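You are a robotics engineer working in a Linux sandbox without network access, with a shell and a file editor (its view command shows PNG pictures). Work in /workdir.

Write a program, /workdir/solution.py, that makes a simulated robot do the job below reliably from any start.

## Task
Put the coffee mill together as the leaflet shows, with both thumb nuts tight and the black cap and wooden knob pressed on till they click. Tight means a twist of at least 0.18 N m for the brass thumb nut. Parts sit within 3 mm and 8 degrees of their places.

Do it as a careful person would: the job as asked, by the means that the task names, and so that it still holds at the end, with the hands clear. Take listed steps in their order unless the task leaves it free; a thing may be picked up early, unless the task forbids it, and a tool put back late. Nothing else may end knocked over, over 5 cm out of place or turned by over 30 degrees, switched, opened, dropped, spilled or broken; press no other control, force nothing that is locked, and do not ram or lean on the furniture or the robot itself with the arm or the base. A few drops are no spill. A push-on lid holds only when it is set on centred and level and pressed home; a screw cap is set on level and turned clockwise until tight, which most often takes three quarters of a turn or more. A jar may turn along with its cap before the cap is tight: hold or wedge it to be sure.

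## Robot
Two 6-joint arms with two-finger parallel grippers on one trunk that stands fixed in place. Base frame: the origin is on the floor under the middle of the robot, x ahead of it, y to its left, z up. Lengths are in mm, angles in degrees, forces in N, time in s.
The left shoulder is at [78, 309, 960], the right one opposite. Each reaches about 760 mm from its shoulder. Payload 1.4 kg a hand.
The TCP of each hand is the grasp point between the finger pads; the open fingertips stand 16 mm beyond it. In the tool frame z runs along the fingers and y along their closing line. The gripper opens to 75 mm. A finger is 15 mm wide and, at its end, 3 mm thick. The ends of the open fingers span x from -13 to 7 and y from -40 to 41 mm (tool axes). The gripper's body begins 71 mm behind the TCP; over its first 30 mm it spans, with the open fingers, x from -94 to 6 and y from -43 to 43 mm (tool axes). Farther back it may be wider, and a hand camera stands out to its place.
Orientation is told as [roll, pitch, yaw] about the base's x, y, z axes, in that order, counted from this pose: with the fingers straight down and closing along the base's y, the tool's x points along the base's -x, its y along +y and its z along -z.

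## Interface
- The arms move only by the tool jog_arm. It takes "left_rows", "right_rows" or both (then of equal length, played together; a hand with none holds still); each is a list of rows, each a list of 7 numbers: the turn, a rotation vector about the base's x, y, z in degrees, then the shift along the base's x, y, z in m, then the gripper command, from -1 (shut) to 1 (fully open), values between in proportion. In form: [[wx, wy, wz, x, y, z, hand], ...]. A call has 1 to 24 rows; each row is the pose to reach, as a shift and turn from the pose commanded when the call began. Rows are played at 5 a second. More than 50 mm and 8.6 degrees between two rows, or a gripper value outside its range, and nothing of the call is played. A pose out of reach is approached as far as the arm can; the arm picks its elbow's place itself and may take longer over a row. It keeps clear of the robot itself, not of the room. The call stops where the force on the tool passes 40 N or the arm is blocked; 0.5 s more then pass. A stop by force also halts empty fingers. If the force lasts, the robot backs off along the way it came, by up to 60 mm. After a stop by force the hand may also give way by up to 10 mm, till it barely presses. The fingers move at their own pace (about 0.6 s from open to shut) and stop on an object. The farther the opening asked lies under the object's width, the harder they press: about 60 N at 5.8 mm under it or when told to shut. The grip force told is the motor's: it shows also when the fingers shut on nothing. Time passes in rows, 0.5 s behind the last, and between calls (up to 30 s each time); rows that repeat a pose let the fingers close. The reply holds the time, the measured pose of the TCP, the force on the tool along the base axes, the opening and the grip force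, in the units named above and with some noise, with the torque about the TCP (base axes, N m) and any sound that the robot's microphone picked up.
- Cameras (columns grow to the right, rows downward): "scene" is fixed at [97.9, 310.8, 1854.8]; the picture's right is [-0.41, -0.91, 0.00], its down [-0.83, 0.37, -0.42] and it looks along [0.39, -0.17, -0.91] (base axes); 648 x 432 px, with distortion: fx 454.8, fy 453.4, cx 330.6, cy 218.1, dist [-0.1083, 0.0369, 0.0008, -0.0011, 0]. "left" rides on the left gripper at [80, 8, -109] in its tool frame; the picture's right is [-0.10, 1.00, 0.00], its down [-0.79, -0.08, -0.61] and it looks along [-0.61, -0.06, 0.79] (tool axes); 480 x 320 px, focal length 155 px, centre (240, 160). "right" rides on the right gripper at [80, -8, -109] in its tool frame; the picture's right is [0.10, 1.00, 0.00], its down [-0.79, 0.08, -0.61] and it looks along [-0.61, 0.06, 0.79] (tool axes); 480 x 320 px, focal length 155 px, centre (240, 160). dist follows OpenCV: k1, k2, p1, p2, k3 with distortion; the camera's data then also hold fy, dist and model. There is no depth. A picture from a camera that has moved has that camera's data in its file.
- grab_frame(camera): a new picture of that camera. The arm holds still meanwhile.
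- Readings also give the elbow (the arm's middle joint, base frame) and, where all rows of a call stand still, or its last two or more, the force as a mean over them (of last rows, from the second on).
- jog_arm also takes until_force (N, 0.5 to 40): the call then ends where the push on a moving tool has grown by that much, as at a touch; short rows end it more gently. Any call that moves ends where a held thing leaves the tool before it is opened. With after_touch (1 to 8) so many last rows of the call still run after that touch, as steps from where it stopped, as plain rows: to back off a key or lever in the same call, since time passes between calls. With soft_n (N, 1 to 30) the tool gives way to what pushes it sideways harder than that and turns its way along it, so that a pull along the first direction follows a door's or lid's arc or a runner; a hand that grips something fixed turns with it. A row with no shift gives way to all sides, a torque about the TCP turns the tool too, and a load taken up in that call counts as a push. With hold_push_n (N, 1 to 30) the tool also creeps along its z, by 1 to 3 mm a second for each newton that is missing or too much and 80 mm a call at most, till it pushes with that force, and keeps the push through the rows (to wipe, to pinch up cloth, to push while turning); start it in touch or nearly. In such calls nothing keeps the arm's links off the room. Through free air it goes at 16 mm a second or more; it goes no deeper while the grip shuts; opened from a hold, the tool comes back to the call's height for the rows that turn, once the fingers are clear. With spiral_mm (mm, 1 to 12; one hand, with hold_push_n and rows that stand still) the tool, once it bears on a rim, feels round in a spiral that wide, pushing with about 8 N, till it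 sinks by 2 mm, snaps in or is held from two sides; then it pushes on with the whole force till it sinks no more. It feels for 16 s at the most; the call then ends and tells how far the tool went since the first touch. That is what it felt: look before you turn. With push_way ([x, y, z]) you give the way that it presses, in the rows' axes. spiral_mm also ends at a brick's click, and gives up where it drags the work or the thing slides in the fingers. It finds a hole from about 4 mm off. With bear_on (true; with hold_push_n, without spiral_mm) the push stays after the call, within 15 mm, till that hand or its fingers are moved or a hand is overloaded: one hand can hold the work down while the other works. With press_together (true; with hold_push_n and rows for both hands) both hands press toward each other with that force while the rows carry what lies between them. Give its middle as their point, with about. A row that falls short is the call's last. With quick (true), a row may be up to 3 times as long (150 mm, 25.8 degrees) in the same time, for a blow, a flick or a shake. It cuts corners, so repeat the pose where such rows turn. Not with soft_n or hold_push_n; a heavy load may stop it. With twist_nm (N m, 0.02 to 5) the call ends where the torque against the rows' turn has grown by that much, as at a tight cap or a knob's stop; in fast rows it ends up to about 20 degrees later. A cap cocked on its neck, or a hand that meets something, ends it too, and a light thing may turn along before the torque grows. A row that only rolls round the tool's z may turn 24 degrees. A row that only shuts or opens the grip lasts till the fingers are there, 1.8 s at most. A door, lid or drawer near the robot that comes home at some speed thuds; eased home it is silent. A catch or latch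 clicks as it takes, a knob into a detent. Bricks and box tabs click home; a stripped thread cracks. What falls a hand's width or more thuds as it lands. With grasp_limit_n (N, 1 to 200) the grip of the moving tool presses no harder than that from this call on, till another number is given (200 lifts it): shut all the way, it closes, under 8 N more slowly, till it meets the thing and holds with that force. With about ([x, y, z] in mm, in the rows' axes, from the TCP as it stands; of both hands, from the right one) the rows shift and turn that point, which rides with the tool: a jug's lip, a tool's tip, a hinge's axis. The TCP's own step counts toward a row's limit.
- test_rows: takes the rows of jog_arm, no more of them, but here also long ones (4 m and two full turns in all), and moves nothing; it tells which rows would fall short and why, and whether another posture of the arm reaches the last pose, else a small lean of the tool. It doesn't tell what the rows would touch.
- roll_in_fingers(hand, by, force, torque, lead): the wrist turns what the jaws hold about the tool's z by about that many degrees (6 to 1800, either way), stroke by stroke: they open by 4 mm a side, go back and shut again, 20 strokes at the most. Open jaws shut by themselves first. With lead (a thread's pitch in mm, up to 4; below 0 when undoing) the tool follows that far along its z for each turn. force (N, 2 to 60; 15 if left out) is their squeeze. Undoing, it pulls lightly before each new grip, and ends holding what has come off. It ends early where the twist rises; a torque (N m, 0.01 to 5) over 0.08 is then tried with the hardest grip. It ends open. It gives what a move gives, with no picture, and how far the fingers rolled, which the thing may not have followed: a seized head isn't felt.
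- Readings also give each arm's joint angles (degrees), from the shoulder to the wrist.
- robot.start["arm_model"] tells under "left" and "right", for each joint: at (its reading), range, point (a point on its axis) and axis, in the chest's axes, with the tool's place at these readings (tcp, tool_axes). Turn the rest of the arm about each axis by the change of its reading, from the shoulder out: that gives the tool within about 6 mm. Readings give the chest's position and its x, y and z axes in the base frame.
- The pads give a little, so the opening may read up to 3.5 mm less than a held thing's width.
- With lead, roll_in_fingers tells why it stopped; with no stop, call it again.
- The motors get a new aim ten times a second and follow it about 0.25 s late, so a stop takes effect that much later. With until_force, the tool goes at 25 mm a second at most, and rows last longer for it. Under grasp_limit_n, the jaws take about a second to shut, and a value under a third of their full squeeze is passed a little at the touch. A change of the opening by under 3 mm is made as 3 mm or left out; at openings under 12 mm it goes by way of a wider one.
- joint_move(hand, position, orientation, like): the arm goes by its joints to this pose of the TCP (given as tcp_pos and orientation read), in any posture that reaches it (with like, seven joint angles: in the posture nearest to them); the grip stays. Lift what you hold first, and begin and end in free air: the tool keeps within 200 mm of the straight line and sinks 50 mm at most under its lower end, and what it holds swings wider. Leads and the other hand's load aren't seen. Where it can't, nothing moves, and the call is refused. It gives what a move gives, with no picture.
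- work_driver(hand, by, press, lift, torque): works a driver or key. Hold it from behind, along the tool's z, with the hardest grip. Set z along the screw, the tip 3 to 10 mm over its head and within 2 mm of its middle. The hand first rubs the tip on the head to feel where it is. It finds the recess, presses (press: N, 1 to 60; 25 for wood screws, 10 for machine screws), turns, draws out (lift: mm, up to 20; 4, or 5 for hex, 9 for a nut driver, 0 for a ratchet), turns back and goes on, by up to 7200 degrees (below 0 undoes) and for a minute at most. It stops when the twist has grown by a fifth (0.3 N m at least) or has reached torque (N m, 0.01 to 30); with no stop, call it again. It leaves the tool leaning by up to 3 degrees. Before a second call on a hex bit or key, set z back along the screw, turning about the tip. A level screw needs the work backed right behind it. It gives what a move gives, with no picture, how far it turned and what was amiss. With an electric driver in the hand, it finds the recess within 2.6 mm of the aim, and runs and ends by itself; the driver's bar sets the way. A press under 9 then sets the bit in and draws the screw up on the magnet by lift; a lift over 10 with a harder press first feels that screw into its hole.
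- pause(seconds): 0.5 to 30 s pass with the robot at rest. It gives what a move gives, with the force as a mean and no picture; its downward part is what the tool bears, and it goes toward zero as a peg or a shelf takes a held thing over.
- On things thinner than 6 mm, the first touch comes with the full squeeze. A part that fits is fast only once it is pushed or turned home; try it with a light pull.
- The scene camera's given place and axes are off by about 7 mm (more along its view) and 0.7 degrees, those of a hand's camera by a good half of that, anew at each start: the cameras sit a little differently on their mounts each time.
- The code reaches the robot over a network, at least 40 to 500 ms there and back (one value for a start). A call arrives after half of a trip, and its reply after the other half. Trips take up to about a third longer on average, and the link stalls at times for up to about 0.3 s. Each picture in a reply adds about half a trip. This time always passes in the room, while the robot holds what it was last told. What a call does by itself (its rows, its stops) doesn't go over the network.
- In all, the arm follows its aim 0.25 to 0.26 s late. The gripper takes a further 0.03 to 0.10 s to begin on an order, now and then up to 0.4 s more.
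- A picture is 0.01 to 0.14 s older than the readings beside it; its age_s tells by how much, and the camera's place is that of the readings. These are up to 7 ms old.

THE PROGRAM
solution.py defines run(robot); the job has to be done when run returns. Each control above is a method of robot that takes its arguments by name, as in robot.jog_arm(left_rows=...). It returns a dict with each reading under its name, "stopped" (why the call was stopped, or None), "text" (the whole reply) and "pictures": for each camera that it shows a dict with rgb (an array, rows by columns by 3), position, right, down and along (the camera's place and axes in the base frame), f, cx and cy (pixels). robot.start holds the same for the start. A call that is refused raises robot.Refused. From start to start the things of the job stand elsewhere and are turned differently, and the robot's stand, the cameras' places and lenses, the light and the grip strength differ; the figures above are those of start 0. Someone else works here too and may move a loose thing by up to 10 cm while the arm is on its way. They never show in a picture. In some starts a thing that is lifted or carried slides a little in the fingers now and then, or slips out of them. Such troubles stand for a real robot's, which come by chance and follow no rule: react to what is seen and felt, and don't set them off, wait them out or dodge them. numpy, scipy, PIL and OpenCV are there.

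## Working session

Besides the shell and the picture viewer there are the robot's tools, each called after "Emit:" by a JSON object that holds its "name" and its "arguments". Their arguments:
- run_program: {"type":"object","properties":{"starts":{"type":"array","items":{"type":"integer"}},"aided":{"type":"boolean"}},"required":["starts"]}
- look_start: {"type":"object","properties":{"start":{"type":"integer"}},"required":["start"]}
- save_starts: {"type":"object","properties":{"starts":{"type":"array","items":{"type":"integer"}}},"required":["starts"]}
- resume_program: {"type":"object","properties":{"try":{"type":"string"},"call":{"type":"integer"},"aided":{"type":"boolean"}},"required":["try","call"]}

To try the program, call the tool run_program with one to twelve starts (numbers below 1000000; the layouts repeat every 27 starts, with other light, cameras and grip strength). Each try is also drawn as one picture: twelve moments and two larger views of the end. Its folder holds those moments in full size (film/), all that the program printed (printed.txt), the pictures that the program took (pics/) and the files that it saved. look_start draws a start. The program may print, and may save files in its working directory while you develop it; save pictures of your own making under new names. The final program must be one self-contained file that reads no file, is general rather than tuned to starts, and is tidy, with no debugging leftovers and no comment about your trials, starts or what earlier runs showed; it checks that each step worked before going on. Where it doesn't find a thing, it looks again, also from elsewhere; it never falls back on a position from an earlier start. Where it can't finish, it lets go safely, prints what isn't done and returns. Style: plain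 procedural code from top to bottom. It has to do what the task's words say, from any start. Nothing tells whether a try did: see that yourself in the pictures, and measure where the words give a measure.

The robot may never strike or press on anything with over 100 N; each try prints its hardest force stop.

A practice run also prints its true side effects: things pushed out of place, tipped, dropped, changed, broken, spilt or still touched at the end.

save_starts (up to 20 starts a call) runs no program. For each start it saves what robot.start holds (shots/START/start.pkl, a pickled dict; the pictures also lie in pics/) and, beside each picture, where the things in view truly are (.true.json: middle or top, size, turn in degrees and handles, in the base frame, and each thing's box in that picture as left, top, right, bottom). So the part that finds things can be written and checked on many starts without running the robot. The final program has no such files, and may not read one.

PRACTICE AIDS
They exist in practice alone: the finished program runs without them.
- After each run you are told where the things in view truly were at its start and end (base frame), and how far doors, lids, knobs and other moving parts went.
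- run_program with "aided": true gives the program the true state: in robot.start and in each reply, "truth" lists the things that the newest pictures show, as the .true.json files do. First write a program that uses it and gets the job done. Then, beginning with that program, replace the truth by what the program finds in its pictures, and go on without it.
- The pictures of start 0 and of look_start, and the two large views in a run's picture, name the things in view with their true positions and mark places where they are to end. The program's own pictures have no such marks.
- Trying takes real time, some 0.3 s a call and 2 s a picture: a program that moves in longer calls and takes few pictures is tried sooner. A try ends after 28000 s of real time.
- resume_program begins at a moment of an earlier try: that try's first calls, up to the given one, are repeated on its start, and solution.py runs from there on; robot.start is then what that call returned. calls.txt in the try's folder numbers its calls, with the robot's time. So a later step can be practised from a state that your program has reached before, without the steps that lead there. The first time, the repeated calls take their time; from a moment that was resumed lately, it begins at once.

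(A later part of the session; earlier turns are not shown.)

```bash
cd /workdir && wc -l src/* && cat src/h_handle.py
```

```text
   221 src/a_base.py
   219 src/b_shapes.py
   278 src/c_motion.py
   223 src/d_vision.py
    58 src/dev.py
   178 src/e_survey.py
    29 src/ex1.py
    15 src/ex2.py
    11 src/ex3.py
    22 src/ex4.py
    13 src/ex5.py
    13 src/ex6.py
    36 src/ex7.py
   188 src/f_find.py
   161 src/g_plan.py
   439 src/h_handle.py
   256 src/i_steps.py
    81 src/j_main.py
    59 src/kin0.py
    86 src/vis0.py
    12 src/z_run.py
  2598 total
# ---------------------------------------------------------------- taking and watching

def recheck(views, part, span):
    """Correct a part's place by pictures from close by, unless it is hidden in the last."""
    if visible_edges(views[-1], part).weights.sum() < 15:
        print("   recheck hidden")  #D
        return
    seen = Record(**vars(part))
    if part.state == "loose":
        seen.T = grounded(part.kind, part.T)
    views = views[:-1] + [Record(**{**vars(views[-1]), "doubt": 0.1})]
    search(views[-1:], seen, on_table(5, span), (span, span, 0), 1.5)
    fit(views, seen, firmness(np.array([0.1, 0.1, 5]), np.array([2, 2, 1])))
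    T, score = seen.T, fit(views[-1:], seen, firmness(0.1, 0.3))
    print("   recheck %.2f %d" % (seen.score, seen.seen), difference(T, part.T)[2:])  #D
    LOG[views[-1].i]["items"] = [copy.copy(seen)]  #D
    if score < 0.25:
        part.state = "lost"
        raise Trouble(f"the {part.name} is no longer where it was")
    part.T, part.score = T, score
    if part.state == "loose" and len(views) == 2 and choose_end(views, part, 0.12):
        raise Trouble(f"the {part.name} lies the other way round")


def find_in_hand(views, hand):
    """Fit the held part, which may have slipped, to the views; the holder's comes first."""
    arm = world.arm[hand]
    part, T = arm.load[0], views[0].T @ inverse(camera_mount(hand, arm.cal))
    if arm.width < 1:
        raise Trouble(f"the {part.name} slipped out of the fingers")
    views[0].doubt = 0.1
    axes = np.kron(np.eye(2), T[:3, :3])
    prior = axes @ firmness(np.array([1, 3, 1]), np.array([1.5, 0.5, 1.5])) @ axes.T
    best = thing(part.name, part.kind, T @ arm.load[1])
    first = fit(views, best, prior)
    if first < max(0.35, part.score - 0.07):
        pitch, spin = grid(range(-35, 36, 5), (-4, 0, 4) if part.kind in SYMMETRY else [0]).T
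        poses = T @ pose(about(1, pitch), PAD) @ shift(-PAD) @ arm.load[1] @ pose(about(2, spin))
        shifts = grid(np.arange(-9, 10, 1.5), [0], np.arange(-9, 10, 1.5)) @ T[:3, :3].T
        slid = best_fit(views, part, poses, shifts, prior)
        best = slid if slid.score > first + 0.02 else best
    print("   in hand %.2f %.2f %d" % (first, best.score, best.seen), difference(inverse(T) @ best.T, arm.load[1]), "arm", difference(T, tool(hand))[3:], np.array([getattr(v,"score",0) for v in views]))  #D
    for v in views: LOG[v.i]["items"], LOG[v.i]["T"] = [copy.copy(best)], v.T  #D
    if best.score < 0.22:
        raise Trouble(f"the {part.name} is not seen in the fingers")
    part.T, part.score, arm.load = best.T, best.score, (part, inverse(T) @ best.T)
    return part.T


def watch(hand, point, eye, move=np.zeros(3), steepest=45):
    """Bring a camera to see a point and the mill, across the sight from eye and clear of the other hand's move."""
    arm, n = world.arm[hand], 8000
    if not arm.load:
        set_fingers(hand, 75)
    view, mount = look(hand), camera_mount(hand, arm.cal)
    azimuth, elevation, distance, skew, tilt, roll = chance.uniform(
        (-180, 8, 120, -45, 45 - steepest, -40), (180, steepest, 360, 45, 75, 40), (n, 6)).T
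    rays = (about(2, azimuth) @ about(1, elevation))[:, :, 0]
    T = pose(pointing(azimuth + skew, tilt) @ about(2, roll), point - distance[:, None] * rays) @ shift(-mount[:3, 3])
    corners = apply(world.things["body"].T, grid((-49, 49), (-94, 94), (8, BODY_TOP)))
    local = apply(inverse(T @ mount), np.vstack([point + grid(*[(-22, 22)] * 3), corners]))
    free = sample(view.mask, project(Record(**{**vars(view), "T": np.eye(4)}), local)) == 0
    across = np.abs(np.sin(np.radians(azimuth - heading(point - eye))))
    merit = (0.2 + across) * (0.3 + free[:, 8:].mean(1)) / np.sqrt(distance * np.abs(local[:, :8, 2].mean(1)))
    merit *= free[:, :8].all(1) & (joint_room(hand, T) > 5) & ~hidden_by(world.things["body"], point - 120 * rays, point)
    for k in np.argsort(-merit)[:np.count_nonzero(merit)]:
        if clearance(hand, shift(np.linspace(-30 * UP, -move, 5)) @ T[k], 75, arm.load).min() > 15:
            path = route(hand, T[k])
            if path is not None:
                print("   watch", np.r_[azimuth[k], heading(point - eye), elevation[k], distance[k], skew[k], tilt[k]])  #D
                go_along(hand, path)
                return True
    return False


def look_on(holder, point, move):
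    """Bring the other hand's camera to watch the holder's move."""
    watch(OTHER[holder], point, apply(tool(holder), world.arm[holder].mount[:3, 3]), move)


def examine(part, span):
    """Look at a part that fell or was pushed from close by and from several sides, and find how it lies now."""
    views, middle = [], middle_of(part)
    for hand in sorted(HANDS, key=lambda h: (bool(world.arm[h].load), np.linalg.norm(middle - SHOULDER[h]))):
        park(OTHER[hand])
        while len(views) < 4 and watch(hand, middle, (views[-1].T if views else tool(hand))[:3, 3], steepest=70):
            views.append(look(hand))
    if not views:
        raise Trouble(f"the {part.name} cannot be seen from close by")
    shifts, options = grid(*[np.arange(-span, span + 1, 2)] * 2, [0]), []
    for angle in LEANS[part.kind]:
        poses = resting_poses(part.kind, [angle])
        poses = grounded(part.kind, shift(middle - apply(poses, part.shape.middle)) @ poses)
        options.append(best_fit(views, part, poses, shifts, on_table(8, 8)))
    best = max(options, key=lambda option: option.score - 0.06 * upset(part.kind, option.T))
    poses = grounded(part.kind, nudged(best.T, grid(*[range(-18, 19, 6)] * 2, *[[0]] * 4)))
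    propped = best_fit(views, part, poses, shifts, firmness(5, 5))
    print("  examine", part.name, len(views), np.array([o.score for o in options]), "propped %.2f %.0f" % (propped.score, lean(propped.T)), (middle_of(best) - middle)[:2], [v.i for v in views], true(part.name))  #D
    best = propped if propped.score > best.score + 0.08 else best
    part.T, part.score, part.state = best.T, best.score, "loose" if best.score > 0.25 else "lost"
    for v in views: LOG[v.i]["items"] = [copy.copy(part)]  #D
    if part.state == "lost":
        raise Trouble(f"the {part.name} is not where it was expected")
    choose_end(views, part)


def pick(part, move):
    """Grip a part and, if it lies on the table, lift it."""
    hand, arm, views, loose = move.hand, world.arm[move.hand], [], part.state == "loose"
    park(OTHER[hand])
    arm.opening = opening_for(move.width)
    pace = 4 if clearance(hand, lifting(part.T) @ move.grasp, arm.opening, ignore=[part.name]).min() < 10 else 8
    above = raised(part.T @ move.grasp, np.array([90, 70, 55, 35]))
    travel(hand, *above[np.argsort(-np.minimum(clearance(hand, above, arm.opening), 12), kind="stable")])
    for span, height in ((12, 35), (9, 3), (5, 0)):
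        views.append(look(hand))
        recheck(views, part, span)
        if height:
            glide(hand, raised(part.T @ move.grasp, height), pace)
    settle(hand, part.T @ move.grasp)
    print("   settled", difference(tool(hand), part.T @ move.grasp))  #D
    held = inverse(tool(hand)) @ part.T
    if tool(hand)[2, 3] > (part.T @ move.grasp)[2, 3] + 8:
        part.state = "lost" if loose else part.state
        draw_back(hand)
        raise Trouble(f"the fingers do not get down to the {part.name}")
    set_fingers(hand, 0)
    print("   width", arm.width, world.reply[hand + "_gripper_force"])  #D
    if abs(arm.width - move.width) > 4.5 or arm.width < 1:
        part.state = "lost" if loose else part.state
        raise Trouble(f"the fingers missed the {part.name}")
    held[1, 3] = inverse(move.grasp)[1, 3]
    part.state, part.entered, arm.load = "held", not loose, (part, held)
    arm.drag, arm.drag_doubt[-1, -1] = np.r_[arm.drag[:-1], WEIGHTS[part.kind]], DRAG_SPREAD[-1] ** 2
    if loose:
        world.heard = ""
        glide(hand, raised(tool(hand), 40), pace + 2)
        find_in_hand([look(hand)], hand)


def let_go(hand):
    """Open the fingers and draw back the clearest way."""
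    arm = world.arm[hand]
    if arm.load:
        arm.load[0].state, arm.load = "placed" if arm.load[0].entered else "loose", None
    set_fingers(hand, opening_for(arm.width))
    draw_back(hand)


def draw_back(hand):
    T, arm = tool(hand), world.arm[hand]
    ways = about(1, np.arange(90, 271, 15))[:, :, 2] @ T[:3, :3].T
    paths = shift(ways[:, None] * np.array([12, 25, 40])[:, None]) @ T
    merit = np.minimum(clearance(hand, paths, arm.width), 25).sum(1) + 5 * np.minimum(joint_room(hand, paths).min(1), 0)
    glide(hand, paths[merit.argmax(), -1], 8)


def put_down(hand, spot=None):
    """Put the held part down at a spot or, failing that, at the free one that the arm reaches best."""
    arm = world.arm[hand]
    part = arm.load[0]

    def ease_at(spots):
        return ease(hand, lifting(spots[:, None]) @ inverse(arm.load[1]), opening_for(arm.width))

    park(OTHER[hand])
    if spot is None or ease_at(spot[None]) < -0.2:
        spots = free_spots(part, 900, LEANS[part.kind] + TIPPING[:2])
        merit = ease_at(spots) * np.where(upset(part.kind, spots), 0.1, 1)
        merit /= 1 + np.linalg.norm(spots - part.T, axis=(1, 2)) / 2000
        spot = spots[max(np.argsort(-merit)[:25], key=lambda k: min(
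            merit[k], easiest_pick(thing(part.name, part.kind, spots[k])).ease + 0.2))]
    travel(hand, *raised(spot, np.array([25, 50])) @ inverse(arm.load[1]))
    find_in_hand([look(hand)], hand)
    if ease_at(spot[None]) < -0.2:
        spot = grounded(part.kind, part.T)
    glide(hand, raised(spot, 12) @ inverse(arm.load[1]))
    glide(hand, raised(spot, -2) @ inverse(arm.load[1]), 3)
    sink(hand, raised(spot, 1) @ inverse(arm.load[1]), 2)
    print("   down", difference(part.T, spot))  #D
    if part.T[2, 3] > spot[2, 3] + 8:
        raise Trouble(f"the {part.name} does not get down to the table")
    part.T = pose(spot[:3, :3], [*part.T[:2, 3], spot[2, 3]])
    let_go(hand)
    if upset(part.kind, spot):
        examine(part, 30)


def move_away(part, waiting=()):
    """Put a part on a free spot of the table."""
    make_room(part, waiting)
    move = plan(part, stations(part.name), aside=True)
    print(" away", part.name, move.hand, move.info)  #D
    pick(part, move)
    put_down(move.hand, move.goal)


def make_room(part, waiting=()):
    """Get a part out from behind the mill if it is out of reach there, and move its neighbours if need be."""
    waiting, spindle, body = (*waiting, part.name), world.things["spindle"], world.things["body"]
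    x, y, _ = apply(inverse(body.T), middle_of(part))
    if x > 55 and spindle.state == "loose" and part is not spindle and easiest_pick(part, loose_parts()).ease < 0.1:
        lane = block(body.T, 55, 150, min(y - 80, -220), y, 0, 50)
        for other in sorted(loose_parts(), key=lambda item: item.T[1, 3]):
            if other.name not in waiting and distance_to(lane, points_of(other)).min() < 0:
                move_away(other, waiting)
        push_out(part, spindle)
    for other in in_the_way(part):
        if other.name not in waiting:
            move_away(other, waiting)


def push_out(part, spindle):
    """Slide a part along the wall with the spindle's foot, a little at a time, till a hand can get at it.

    The foot draws the ring by its hole and pushes the other parts from behind.
    """
    hand = None
    for _ in range(12):
        middle = np.r_[middle_of(part)[:2], TABLE + 8]
        ahead = apply(inverse(on_body(0, 0, 0)), middle)[1] - 150
        way = unit(on_body(min(95, 345 + ahead * 0.9), ahead, 8)[:3, 3] - middle)
        behind = 0 if part.kind == "ring" else ((points_of(part) - middle) @ way).min() - 24
        stroke = raised(shift(middle + np.outer(behind + np.array([0, 45, 34, 34, 0]), way)), np.array([0, 0, 0, 35, 35]))
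        turned = stroke @ pose(about(2, AZIMUTHS))[:, None]
        if hand and ease(hand, turned @ inverse(world.arm[hand].load[1]), 20).max() < 0.1:
            hand = put_down(hand)
        hand = hand or fetch(spindle, stroke)[0]
        paths = turned @ inverse(world.arm[hand].load[1])
        path = paths[ease(hand, paths, 20).argmax()]
        print(" away push", part.name, hand, apply(inverse(world.things["body"].T), middle)[:2], "%.2f" % ease(hand, paths, 20).max(), joints(hand, path[0]).round())  #D
        park(OTHER[hand])
        travel(hand, path[-1])
        settle(hand, raised(path[-1], -10), world.arm[hand].load[1][:3, 3], np.diag([0.3, 0.3, 0.1, 0.7, 0.7, 0.1]))
        for goal in [*shift(np.outer([0] if behind else [0, 8, -8], np.cross(UP, way))) @ path[0], *path[1:-1]]:
            glide(hand, goal, 3)
        part.T = shift(20 * way) @ part.T
        examine(part, 28)
        if easiest_pick(part, loose_parts()).ease > 0.5:
            break
    put_down(hand)


def fetch(part, poses):
    """Get a part into a hand that can bring it to the poses."""
    for _ in range(7):
        if part.state == "loose":
            make_room(part)
        move = plan(part, poses)
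        print(" plan", part.name, move.hand, move.direct, move.info, joints(move.hand, part.T @ move.grasp).round())  #D
        pick(part, move)
        if move.direct:
            return move.hand, move.goal
        put_down(move.hand, move.goal)
    raise Trouble(f"the {part.name} cannot be gripped the right way round")


# ---------------------------------------------------------------- lining up and lowering

def follow_stack(views):
    """Refit the spindle and what rides on it, which lean and swing in their seats."""
    stack = [item for item in map(world.things.get, ("spindle", "dial", "cap", "crank")) if item.state == "fitted"]
    spindle, leader, pivot = stack[0], stack[-1], apply(seat_of("spindle"), [0, 0, 35])

    def leaning(vector):
        return pose(turn(vector), pivot) @ shift(-pivot)

    is_crank = leader.kind == "crank"
    leans, yaws, sags = (range(-3, 4), range(-45, 46, 3), (0.5, 2.5, 4.5)) if is_crank else (range(-6, 7), [0], [0])
    options = grid(leans, leans, [0], yaws, sags)
    turned = about(2, heading(leader.T[:3, 0]) + options[:, 3]) @ about(1, options[:, 4])
    upright = pose(turned, seat_of(leader.name)[:3, 3])
    poses = leaning(options[:, :3]) @ upright
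    scores = sweep(views, leader, poses @ inverse(leader.T), None) - 0.002 * (options[:, :2] ** 2).sum(1)
    guesses = {k: thing(leader.name, leader.kind, poses[k]) for k in np.argsort(-scores)[:5]}
    prior = firmness(np.array([0.9, 0.9, 3]), 0.6)
    best = guesses[max(guesses, key=lambda k: fit(views, guesses[k], prior, expected=upright[k]))]
    print("   in hand guide %.2f %d" % (best.score, best.seen), difference(best.T, seat_of(leader.name)))  #D
    if best.score > 0.25:
        leader.T, leader.score = best.T, best.score
    if leader is not spindle:
        leant = leaning(np.degrees(np.cross(UP, unit(apply(leader.T, [0, 0, 9]) - pivot))))
        for item in stack[:-1]:
            item.T = leant @ seat_of(item.name)
        fit(views, spindle, firmness(0.2, 0.1))


def measure(hand):
    """Find where the held part is; while it follows a loose pin, as if that pin were at home."""
    views, part = [anchor(look(h)) for h in (hand, OTHER[hand])], world.arm[hand].load[0]
    T, step = find_in_hand(views, hand), STEPS[part.name]
    if part.kind == "knob" and not part.entered and choose_end(views, part, 0.2):
        world.arm[hand].load = part, inverse(tool(hand)) @ part.T
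        raise Trouble("the knob is upside down")
    if step.guide:
        follow_stack(views)
    if not step.guide or T[2, 3] < seat_of(part.name)[2, 3] + step.guided:
        return T
    offset = apply(seat_of(step.guide) @ inverse(world.things[step.guide].T), T[:3, 3]) - T[:3, 3]
    return shift(np.clip(offset, -4, 4) if part.entered and step.guide == "spindle" else offset) @ T


def carry_to(hand, T, goal, step=6.0):
    """Move the held part, which was just seen at T, to goal."""
    arm = world.arm[hand]
    if clearance(hand, goal @ inverse(arm.load[1]), arm.width, other_arm=False) < -3:
        raise Trouble(f"the {arm.load[0].name} has slid too far in the fingers")
    glide(hand, goal @ inverse(T) @ tool(hand), step)
    learn_drag(hand)


def nearest(hand, goal, T):
    """The goal; for a round part, turned about its upright axis to be nearest to T."""
    return nudged(goal, difference(T, goal) * [0, 0, world.arm[hand].load[0].kind not in SYMMETRY, 0, 0, 0])


def lower(hand, T, goal):
    """Bring the held part, which was just seen at T, over goal and then down to it, by stages and by sight."""
    part, heights = world.arm[hand].load[0], [T[2, 3]]
    while len(heights) < 6 or heights[-1] < heights[-5] - 3:
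        goal = nearest(hand, goal, T)
        miss = difference(T, goal)
        print("   lower", world.robot.n, miss, "%.2f" % world.arm[hand].drag[-1])  #D
        if miss[5] < 5:
            return T
        stage = raised(goal, max(miss[5] - (25 if np.abs(miss[:5]).max() < 2.5 else 5), 0))
        if part.entered and len(heights) > 1 and heights[-1] > heights[-2] - 2:
            sink(hand, raised(goal, miss[5] - 5) @ inverse(T) @ tool(hand), 3)
        else:
            carry_to(hand, T, stage, 3)
        T = measure(hand)
        heights.append(T[2, 3])
    part.entered &= T[2, 3] < seat_of(part.name)[2, 3] + STEPS[part.name].mouths[0][0] - 9
    raise Trouble(f"the {part.name} sticks")


def line_up(hand, T, goal, point, allowed):
    """Bring a point of the held part, just seen at T, to where it is at goal, to within what is allowed."""
    for _ in range(4):
        miss = difference(goal @ shift(point), T @ shift(point))
        print("   line", world.robot.n, miss)  #D
        if np.all(np.abs(miss) < allowed):
            break
        wanted = goal @ inverse(T) @ tool(hand)
        if np.any(np.abs(miss) > [3.5, 3.5, 7, 9, 5, 6]):
            carry_to(hand, T, goal, 4)
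        settle(hand, wanted, apply(world.arm[hand].load[1], point), np.diag(1.4 / allowed))
        T = measure(hand)
    return T


def aim(hand, T, mouth, tolerance):
    """Hover where a dip of the shoulder alone, which strays least, takes the held part to the mouth of its place."""
    arm = world.arm[hand]
    allowed = np.array([3, 3, 0.3 if arm.load[0].kind == "hopper" else 6, tolerance, tolerance, 4.5])
    for _ in range(7):
        point = arm.load[1][:3, 3]
        rise = jacobian(hand, arm.q, point)[:, 1]
        rise = rise / rise[5]
        gauge = np.eye(6)
        gauge[:5, 5] = -rise[:5]
        gauge /= allowed[:, None]
        goal = nudged(nearest(hand, mouth, T), 6.5 * rise)
        miss = difference(goal, T)
        print("   aim", world.robot.n, miss, "%.1f" % np.abs(gauge @ miss).max())  #D
        if np.abs(gauge @ miss).max() < 1:
            break
        if np.any(np.abs(miss) > [3.5, 3.5, 7, 4, 4, 6]) or miss[5] > 4.5:
            carry_to(hand, T, raised(goal, 1.5), 4)
        else:
            settle(hand, goal @ inverse(T) @ tool(hand), point, 1.4 * gauge)
        T = measure(hand)
    return T


def dip(hand, depth):
    """Let the tool down, or up, by the shoulder alone."""
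    q = world.arm[hand].q
    step = np.eye(6)[1] * -depth / jacobian(hand, q, PAD)[5, 1]
    play(hand, command_for(hand, q, np.sign(step)) + np.outer(np.minimum(np.arange(10) / 7, 1), step))


def sink(hand, goal, most=5.0, axes=FINGERS_DOWN, point=(0, 0, 0)):
    """Lead the tool to goal along the last of the axes.

    While the point of its load is held up, it presses harder and harder, up to most (N), and feels round.
    """
    arm, force = world.arm[hand], 0
    point = apply(arm.load[1], point)
    miss = (apply(goal, point) - apply(tool(hand), point)) @ axes
    while force <= most and miss[2] > 1:
        q = motor_angles(hand, shift(-max(miss[2] - 4, 0) * axes[:, 2]) @ goal)
        command = command_for(hand, q, np.clip((q - arm.q) / 0.25, -1, 1))
        pushes = np.vstack([about(2, np.arange(8) * 90.0) @ [0.7, 0, 1], UP]) + np.clip(miss / 5, -0.5, 0.5) * [1, 1, 0]
        play(hand, command + strain(hand, q, force * pushes @ axes.T, point))
        before, miss = miss, (apply(goal, point) - apply(tool(hand), point)) @ axes
        print("   sink", world.robot.n, force, miss, difference(tool(hand), goal)[:3])  #D
        force = force + 1 if miss[2] > before[2] - 1.5 else 0
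        if np.hypot(*miss[:2]) > 7:
            break


def clicked():
    """Whether a catch was heard since the last part left the table."""
    return "snap" in world.heard or "click" in world.heard


def bear_down(hand, point):
    """Press a point of the tool down harder and harder, partly going along as things give, till there is a sound."""
    arm, start, heard = world.arm[hand], tool(hand), world.heard
    for force in range(5, 33, 3):
        plumb = motor_angles(hand, raised(start, tool(hand)[2, 3] - start[2, 3]))
        try:
            play(hand, [command_for(hand, (arm.q + plumb) / 2) + strain(hand, arm.q, -force * UP, point)] * 5)
        except Trouble:
            break
        print("   bear", force, difference(tool(hand) @ shift(point), start @ shift(point)), world.reply[hand + "_wrist_force"])  #D
        if world.heard != heard or np.linalg.norm(difference(tool(hand), start)[3:]) > 45:
            break
    for share in (0.6, 0.4, 0):
        play(hand, np.linspace(arm.command, share * arm.command + (1 - share) * at_rest(hand), 4))
    print("  borne", force, world.heard)  #D


def easiest_path(paths, opening, ignore=()):
    """The hand, and the one of the paths along which it passes most easily."""
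    merit = np.array([ease(hand, paths, opening, ignore) for hand in HANDS])
    k, best = np.unravel_index(merit.argmax(), merit.shape)
    print("   path", HANDS[k], merit.max(), joints(HANDS[k], paths[best, 0]))  #D
    if merit.max() <= 0:
        raise Trouble("the fingers cannot get there")
    return HANDS[k], paths[best]


def directions(tilts, rolls):
    azimuth, tilt, roll = grid(range(-90, 91, 10), tilts, rolls).T
    return (pointing(azimuth, tilt) @ about(2, roll))[:, None]
```

```bash
cd /workdir && cat src/i_steps.py src/j_main.py src/z_run.py
```

```text
# ---------------------------------------------------------------- the steps

NUT_PITCH, NUT_TWIST = 1.0, 0.27


def clear_away(name):
    """While the mill is bare, move a part that lies in the drawer's way or would be hard to get at later."""
    part = world.things[name]
    if distance_to(world.drawer_lane, points_of(part)).min() < 8 or shut_in_later(part):
        move_away(part)


def start_drawer(drawer):
    """Line the drawer's nose up over the ledge, feel it into the slot and slide it half way in."""
    hand, _ = fetch(drawer, stations("drawer"))
    inside, *_, above = stations("drawer")
    travel(hand, above @ inverse(world.arm[hand].load[1]))
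    look_on(hand, on_body(-65, 0, 35)[:3, 3], difference(inside, above)[3:])
    T, nose = measure(hand), [39.5, 0, 12]
    for _ in range(6):
        carry_to(hand, T, on_body(-101, 0, 15), 4)
        T = line_up(hand, measure(hand), on_body(-92, 0, 14.5), nose, np.array([1.5, 2, 1.8, 2, 0.9, 1.6]))
        entered = on_body(-75, 0, 10.5) @ inverse(T) @ tool(hand)
        dip(hand, apply(T, nose)[2] - apply(inside, nose)[2])
        sink(hand, entered, 4, inside[:3, :3] @ about(1, 90), nose)
        T = measure(hand)
        print("  drawer", world.robot.n, difference(T, on_body(0, 0, 0)))  #D
        if apply(inverse(inside), T[:3, 3])[0] > -32:
            for goal in (on_body(-62, 0, 11), raised(inside, -1)):
                carry_to(hand, T, goal, 4)
                T = measure(hand)
            print("  drawer", world.robot.n, difference(T, on_body(0, 0, 0)))  #D
            drawer.entered = True
            return let_go(hand)
    carry_to(hand, T, on_body(-104, 0, 12), 4)
    raise Trouble("the drawer does not go in")


def drawer_gap(drawer, seat):
    """How far the drawer stands out of its seat, by its outline and its pull's in both hands' pictures."""
    views, gaps = [anchor(look(hand)) for hand in HANDS], np.arange(-2, 56)
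    poses = seat @ pose(about(1, -5 * (gaps > 37)), np.outer(gaps, [-1, 0, 0]))
    aside = shift(grid([0], (-0.7, 0, 0.7), (-0.7, 0, 0.7)))
    scores = np.array([sweep(views, thing("drawer", "drawer", T), aside, None).max()
                       + sweep(views, thing("drawer", "pull", T @ PULL), aside).max() for T in poses])
    drawer.T = poses[scores.argmax()]
    for v in views: LOG[v.i]["items"], LOG[v.i]["T"] = [copy.copy(drawer)], v.T  #D
    print(" push %.2f" % scores.max(), gaps[scores.argmax()], true("drawer"))  #D
    if scores.max() < 0.6:
        drawer.state = "lost"
        raise Trouble("the drawer is not seen at its place")
    return gaps[scores.argmax()]


def push_drawer(drawer, seat):
    """Push the drawer home by its pull, at least twice as it may catch, with the other hand looking on."""
    points = apply(on_body(-65, 0, 31), [(0, 0, 0), (-64, 0, -8), (-68, 0, 40), (-20, 0, -2), (-42, 0, -5)])
    hand, path = easiest_path(pose(directions(range(0, 66, 8), range(-90, 91, 30)), points) @ shift(-TIP), 0, ["drawer"])
    park(OTHER[hand])
    world.arm[hand].opening = 0
    travel(hand, path[2])
    view = anchor(look(hand))
    end, start = view.expected @ inverse(view.T) @ path[:2]
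    glide(hand, start, 4)
    watch(OTHER[hand], points[0], points[1], 1.3 * (points[0] - points[1]), steepest=60)
    for beyond in (0, 4, 10, 18):
        glide(hand, shift(beyond * seat[:3, 0]) @ end, 4)
        glide(hand, start, 4)
        if beyond and drawer_gap(drawer, seat) < 2:
            return
    raise Trouble("the drawer is not home")


def enter(hand, T, mouth, tolerance):
    """Get the held part into, or onto, what it meets at the mouth."""
    for _ in range(5):
        T = aim(hand, T, mouth, tolerance)
        inside = raised(nearest(hand, mouth, T), -5) @ inverse(T) @ tool(hand)
        dip(hand, T[2, 3] - mouth[2, 3] + 3)
        sink(hand, inside)
        T = measure(hand)
        print("  enter", world.robot.n, difference(T, nearest(hand, mouth, T)), true(world.arm[hand].load[0].name))  #D
        *aside, depth = mouth[:3, 3] - T[:3, 3]
        if depth > 2 and np.hypot(*aside) < tolerance + 4:
            return T
        dip(hand, -max(depth + 3, 2))
        T = measure(hand)
    raise Trouble(f"the {world.arm[hand].load[0].name} does not go on")


def find_flats(hand, T, mouth, tolerance):
    """Turn the held part to and fro on top of the spindle's hexagon till it drops on."""
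    arm = world.arm[hand]
    for push in (3, 3, 4, 5):
        T = aim(hand, T, mouth, tolerance)
        resting = nearest(hand, raised(mouth, -1), T)
        poses = resting @ pose(about(2, np.arange(-60, 61, 1.5))) @ inverse(T) @ tool(hand)
        room = np.minimum(joint_room(hand, poses), clearance(hand, poses, arm.width, ignore=["spindle"]))
        first = max(range(41), key=lambda k: min(room[k:k + 41].min(), 12) + room[k:k + 41].mean() / 100)
        order = np.r_[40:first:-1, first:first + 41]
        dip(hand, T[2, 3] - resting[2, 3])
        for piece in np.array_split(order, len(order) // 5):
            follow(hand, poses[piece], rest=0, push=push)
            if (drop := poses[0, 2, 3] - tool(hand)[2, 3]) > 3:
                break
        back = np.linspace(piece[-1], 40, abs(piece[-1] - 40) // 2 + 2).round().astype(int)
        follow(hand, raised(poses[back], -drop), push=1.5)
        T = measure(hand)
        print("  flats", world.robot.n, first, "%.0f" % room[first:first + 41].min(), piece[-1], difference(T, resting))  #D
        if T[2, 3] < mouth[2, 3] - 2:
            return T
    raise Trouble(f"the {arm.load[0].name} does not go onto the hexagon")


def set_on(part):
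    """Fetch a part, or take it where it hangs, and bring it down to its seat with the other hand looking on."""
    mouths, release = STEPS[part.name].mouths, STEPS[part.name].release
    top = mouths[0][0] + 22
    hand, goal = fetch(part, stations(part.name))
    arm, seat = world.arm[hand], raised(goal, -release)
    if not part.entered:
        travel(hand, raised(seat, top) @ inverse(arm.load[1]))
    look_on(hand, raised(seat, (release + top) / 2)[:3, 3], (release - top) * UP)
    T = measure(hand)
    for k, (height, tolerance) in enumerate(mouths):
        if T[2, 3] > seat[2, 3] + height - 2:
            T = lower(hand, T, raised(seat, height + 8))
            T = (find_flats if k and part.kind in ("dial", "crank") else enter)(hand, T, raised(seat, height), tolerance)
        part.entered = True
    T = lower(hand, T, raised(seat, release + 1))
    sink(hand, raised(nearest(hand, seat, T), release - 0.5) @ inverse(T) @ tool(hand), 4)
    T = measure(hand)
    print("  seated", world.robot.n, difference(T, nearest(hand, seat, T)), true(part.name))  #D
    if T[2, 3] > seat[2, 3] + release + 5:
        raise Trouble(f"the {part.name} does not go down")
    if part.kind == "cap":
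        bear_down(hand, arm.load[1][:3, 3])
    let_go(hand)


def inspect(part, seat):
    """Find how a part that was set on the mill sits, and tell whether it is home."""
    views = [view for view in (anchor(look(hand)) for hand in HANDS) if view.score > 0.3]
    if not views:
        raise Trouble("the mill is not seen")
    reach = max(part.T[2, 3] - seat[2, 3], 0) / 2
    sway = max(seat[2, 3] - TABLE - 110, 0) / 25
    if STEPS[part.name].guide:
        follow_stack(views)
    if part.kind == "knob":
        seat = world.things["crank"].T @ shift([CRANK_ARM, 0, 5])
    part.T = pose((part.T if part.kind == "crank" else seat)[:3, :3], raised(seat, reach)[:3, 3])
    if search(views, part, firmness(3, np.array([2, 2, 20])), (1 + sway, 1 + sway, reach + 3), 1) < 0.3:
        part.state = "lost"
        raise Trouble(f"the {part.name} is not seen at its place")
    for v in views: LOG[v.i]["items"], LOG[v.i]["T"] = [copy.copy(part)], v.T  #D
    print(" INSPECT", part.name, "%.2f %d %.1f" % (part.score, part.seen, lean(part.T)), difference(part.T, seat)[3:], true(part.name))  #D
    *aside, height = difference(part.T, seat)[3:]
    if part.kind == "knob":  # It sways with the crank, so its click tells more than its height.
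        return max(height, *np.abs(aside)) < 5 and abs(difference(world.things["crank"].T, seat_of("crank"))[2]) < 4
    return height < 2.2 and np.hypot(*aside) < 2.2 + sway and lean(inverse(seat) @ part.T) < 6


def press(part, seat, opening):
    """Press a part toward its seat with the fingertips, so far apart."""
    top = part.shape.edges[:, 2].max() + part.T[2, 3] - seat[2, 3]
    standing = [name for name in STEPS if world.things[name].state in ("fitted", "placed")]
    paths = pose(directions(range(5, 46, 5), [0]), apply(seat, np.outer([top + 6, top + 35], UP))) @ shift(-TOE)
    hand, (low, high) = easiest_path(paths, 0, standing)
    park(OTHER[hand])
    world.arm[hand].opening = 60
    travel(hand, high)
    view = anchor(look(hand))
    low, high = view.expected @ inverse(view.T) @ [low, high]
    glide(hand, raised(low, 2), 5)
    settle(hand, low, TOE)
    set_fingers(hand, opening)
    dip(hand, 7)
    bear_down(hand, TOE)
    glide(hand, low, 3)
    set_fingers(hand, 60)
    glide(hand, high)


def pinch_knob(knob):
    """Press the knob home between the fingers, one of them under the crank; then set the crank straight."""
    crank = world.things["crank"]
    middle = [CRANK_ARM, 0, apply(inverse(crank.T) @ knob.T, [0, 0, 39])[2] / 2]
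    paths = pose(directions([90], (-90, 90)), apply(crank.T, middle)) @ shift(-PAD - np.outer([0, 20, 45], UP))
    hand, path = easiest_path(paths, 75, ["knob"])
    park(OTHER[hand])
    world.arm[hand].opening = 75
    travel(hand, path[2])
    for back in (25, 0, 0):
        view = anchor(look(hand))
        place = view.expected @ inverse(view.T) @ crank.T
        R = turn(np.degrees(np.cross(UP, place[:3, 2]))) @ path[0, :3, :3]
        goal = pose(R, apply(place, middle)) @ shift(-PAD - back * UP)
        if np.abs(difference(goal, tool(hand))).max() > 6:
            glide(hand, goal, 4)
        settle(hand, goal)
    set_fingers(hand, 0, 50)
    print("  pinched", world.arm[hand].width, world.reply[hand + "_gripper_force"], world.heard, difference(tool(hand), goal), difference(crank.T, seat_of("crank")))  #D
    amiss = difference(seat_of("crank"), crank.T)
    arc = nudged(place, np.outer(np.linspace(0, 1, 16), amiss)) @ inverse(place) @ tool(hand)
    if abs(amiss[2]) > 4:
        follow(hand, arc)
    settle(hand, arc[-1])
    crank.T, knob.T = seat_of("crank"), seat_of("crank") @ inverse(crank.T) @ knob.T
    set_fingers(hand, 75)
    glide(hand, arc[-1] @ shift(-50 * UP), 4)
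    watch(hand, middle_of(crank), tool(OTHER[hand])[:3, 3], steepest=70)


def best_stroke(nut):
    """The hand and its poses, in the nut's frame, for the longest easy turn of the nut clockwise."""
    azimuths, best = np.arange(130, -131, -5), (0,)
    for hand, tilt in product(HANDS, TILTS[1:-1]):
        poses = pose(pointing(azimuths, tilt), [0, 0, 16]) @ shift(-PAD)
        merit = ease(hand, raised(shift(nut.T[:3, 3]), np.array([-4, 30])) @ poses[:, None], 45, [nut.name])
        for first, count in product(range(len(poses) - 19), range(5, 20)):
            worth = count * min(merit[first:first + count].min(), 0.7) + merit[first:first + count].mean()
            best = max(best, (worth, hand, poses[first:first + count]), key=lambda option: option[0])
    return best[1:]


def tighten(nut, seat):
    """Run the nut down by strokes, in short steps near its seat, till the twist has grown enough."""
    hand, stroke = best_stroke(nut)
    park(OTHER[hand])
    world.arm[hand].opening, twists = 45, [0.1]
    travel(hand, shift(nut.T[:3, 3] + 30 * UP) @ stroke[0])
    glide(hand, shift(nut.T[:3, 3]) @ stroke[0])
    for count in range(700 // len(stroke)):
        if count % 3 == 0:
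            view = anchor(look(hand))
            if search([view], nut, firmness(0.1, np.array([0.2, 0.2, 5])), (0, 0, 3), 0.5) < 0.3:
                raise Trouble("the nut is not on its stud")
            height = nut.T[2, 3] - seat[2, 3]
            axis = shift(apply(view.expected @ inverse(view.T), seat[:3, 3] + height * UP))
            print("  stroke", count, len(stroke), world.robot.n, "%.2f %.2f" % (nut.score, height), np.array(twists[-3:]))  #D
        settle(hand, axis @ stroke[0], gauge=np.eye(6) / 2.5)
        set_fingers(hand, 0, 28)
        path = axis @ pose(about(2, -np.arange(4, 5 * len(stroke) - 4, 4))) @ inverse(axis) @ tool(hand)
        height -= NUT_PITCH * 4 * len(path) / 360
        for piece in np.array_split(path, 1 if height > 0.5 else len(path)):
            follow(hand, piece, rest=0, push=2)
            twists.append(world.reply[hand + "_wrist_torque"][2])
            if min(twists[-1], twists[-2] + 0.15) - np.median(twists) > NUT_TWIST:
                print("  tight", count, world.robot.n, height, np.array(twists[-6:]), np.median(twists))  #D
                return let_go(hand)
        set_fingers(hand, 45)
        follow(hand, axis @ stroke[::-1], rest=1)
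    raise Trouble("the nut does not get tight")


# ---------------------------------------------------------------- the job

TRIES = 9


def free_hands():
    """Put down whatever is still held, and open the fingers."""
    for hand, arm in world.arm.items():
        part = arm.load and arm.load[0]
        if part and arm.width > 1 and not part.entered:
            glide(hand, raised(tool(hand), 20))
            put_down(hand)
        elif part or arm.opening == 0:
            let_go(hand)
            if part and not part.entered:
                part.state = "lost"


def find_lost():
    for lost in [item for item in world.things.values() if item.state == "lost"]:
        try:
            look_for_parts([], world.things.pop(lost.name))
            print(" FOUND", lost.name, world.things[lost.name].T[:3, 3], lost.T[:3, 3], "%.0f %.2f" % (lean(world.things[lost.name].T), world.things[lost.name].evidence))  #D
            examine(world.things[lost.name], 14)
        finally:
            lost.state = "placed" if lost.entered else "lost"
            world.things.setdefault(lost.name, lost)
            world.room.pop("unknown", None)


def install(name):
    """Take a part from wherever it is to its seat and make sure that it is home."""
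    part, seat = world.things[name], seat_of(name)
    if part.state == "loose":
        (start_drawer if name == "drawer" else set_on)(part)
    if name == "drawer":
        push_drawer(part, seat)
    elif part.kind == "nut":
        inspect(part, seat)
        if TIGHTEN: tighten(part, seat)
    elif not is_home(part, seat):
        if name in ("ring", "bush"):
            press(part, seat, 44 if name == "ring" else 17)
        else:
            (pinch_knob if name == "knob" else set_on)(part)
        if not is_home(part, seat):
            raise Trouble(f"the {name} is not home yet")
    part.state = "fitted"
    mark(name[:6].strip().replace(" ", ""))  #D


def is_home(part, seat):
    return inspect(part, seat) and (clicked() or part.kind not in ("cap", "knob"))


def persist(action, *arguments):
    """Try an action again and again, each time from free hands and with all parts found."""
    for tries_left in range(TRIES, -1, -1):
        try:
            free_hands()
            find_lost()
            return action(*arguments)
        except (Trouble, world.robot.Refused) as trouble:
            print(f"Trouble: {trouble}")
            print(" TROUBLE at", world.robot.n, [f.name for f in traceback.extract_tb(trouble.__traceback__)[1:]], [true(a) for a in arguments])  #D
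            if not tries_left:
                raise
            if not isinstance(trouble, Trouble):
                hold_still()


def assemble():
    for name in list(STEPS)[1:]:
        if world.things["drawer"].state == "fitted": break  #D
        persist(clear_away, name)
    mark("clear")  #D
    for name in STEPS:
        if world.things[name].state == "fitted": continue  #D
        persist(install, name)


def run(robot):
    start_up(robot)
    try:
        survey()
        assemble()
    except (Trouble, robot.Refused) as trouble:
        print(f"Giving up: {trouble}")
    for action, *arguments in [(free_hands,), (free_hands,), (park, "left"), (park, "right")]:
        with suppress(Trouble, robot.Refused):
            action(*arguments)
    undone = [name for name in STEPS if name not in world.things or world.things[name].state != "fitted"]
    print("Not fitted: " + ", ".join(undone) if undone else "The mill is put together.")
```

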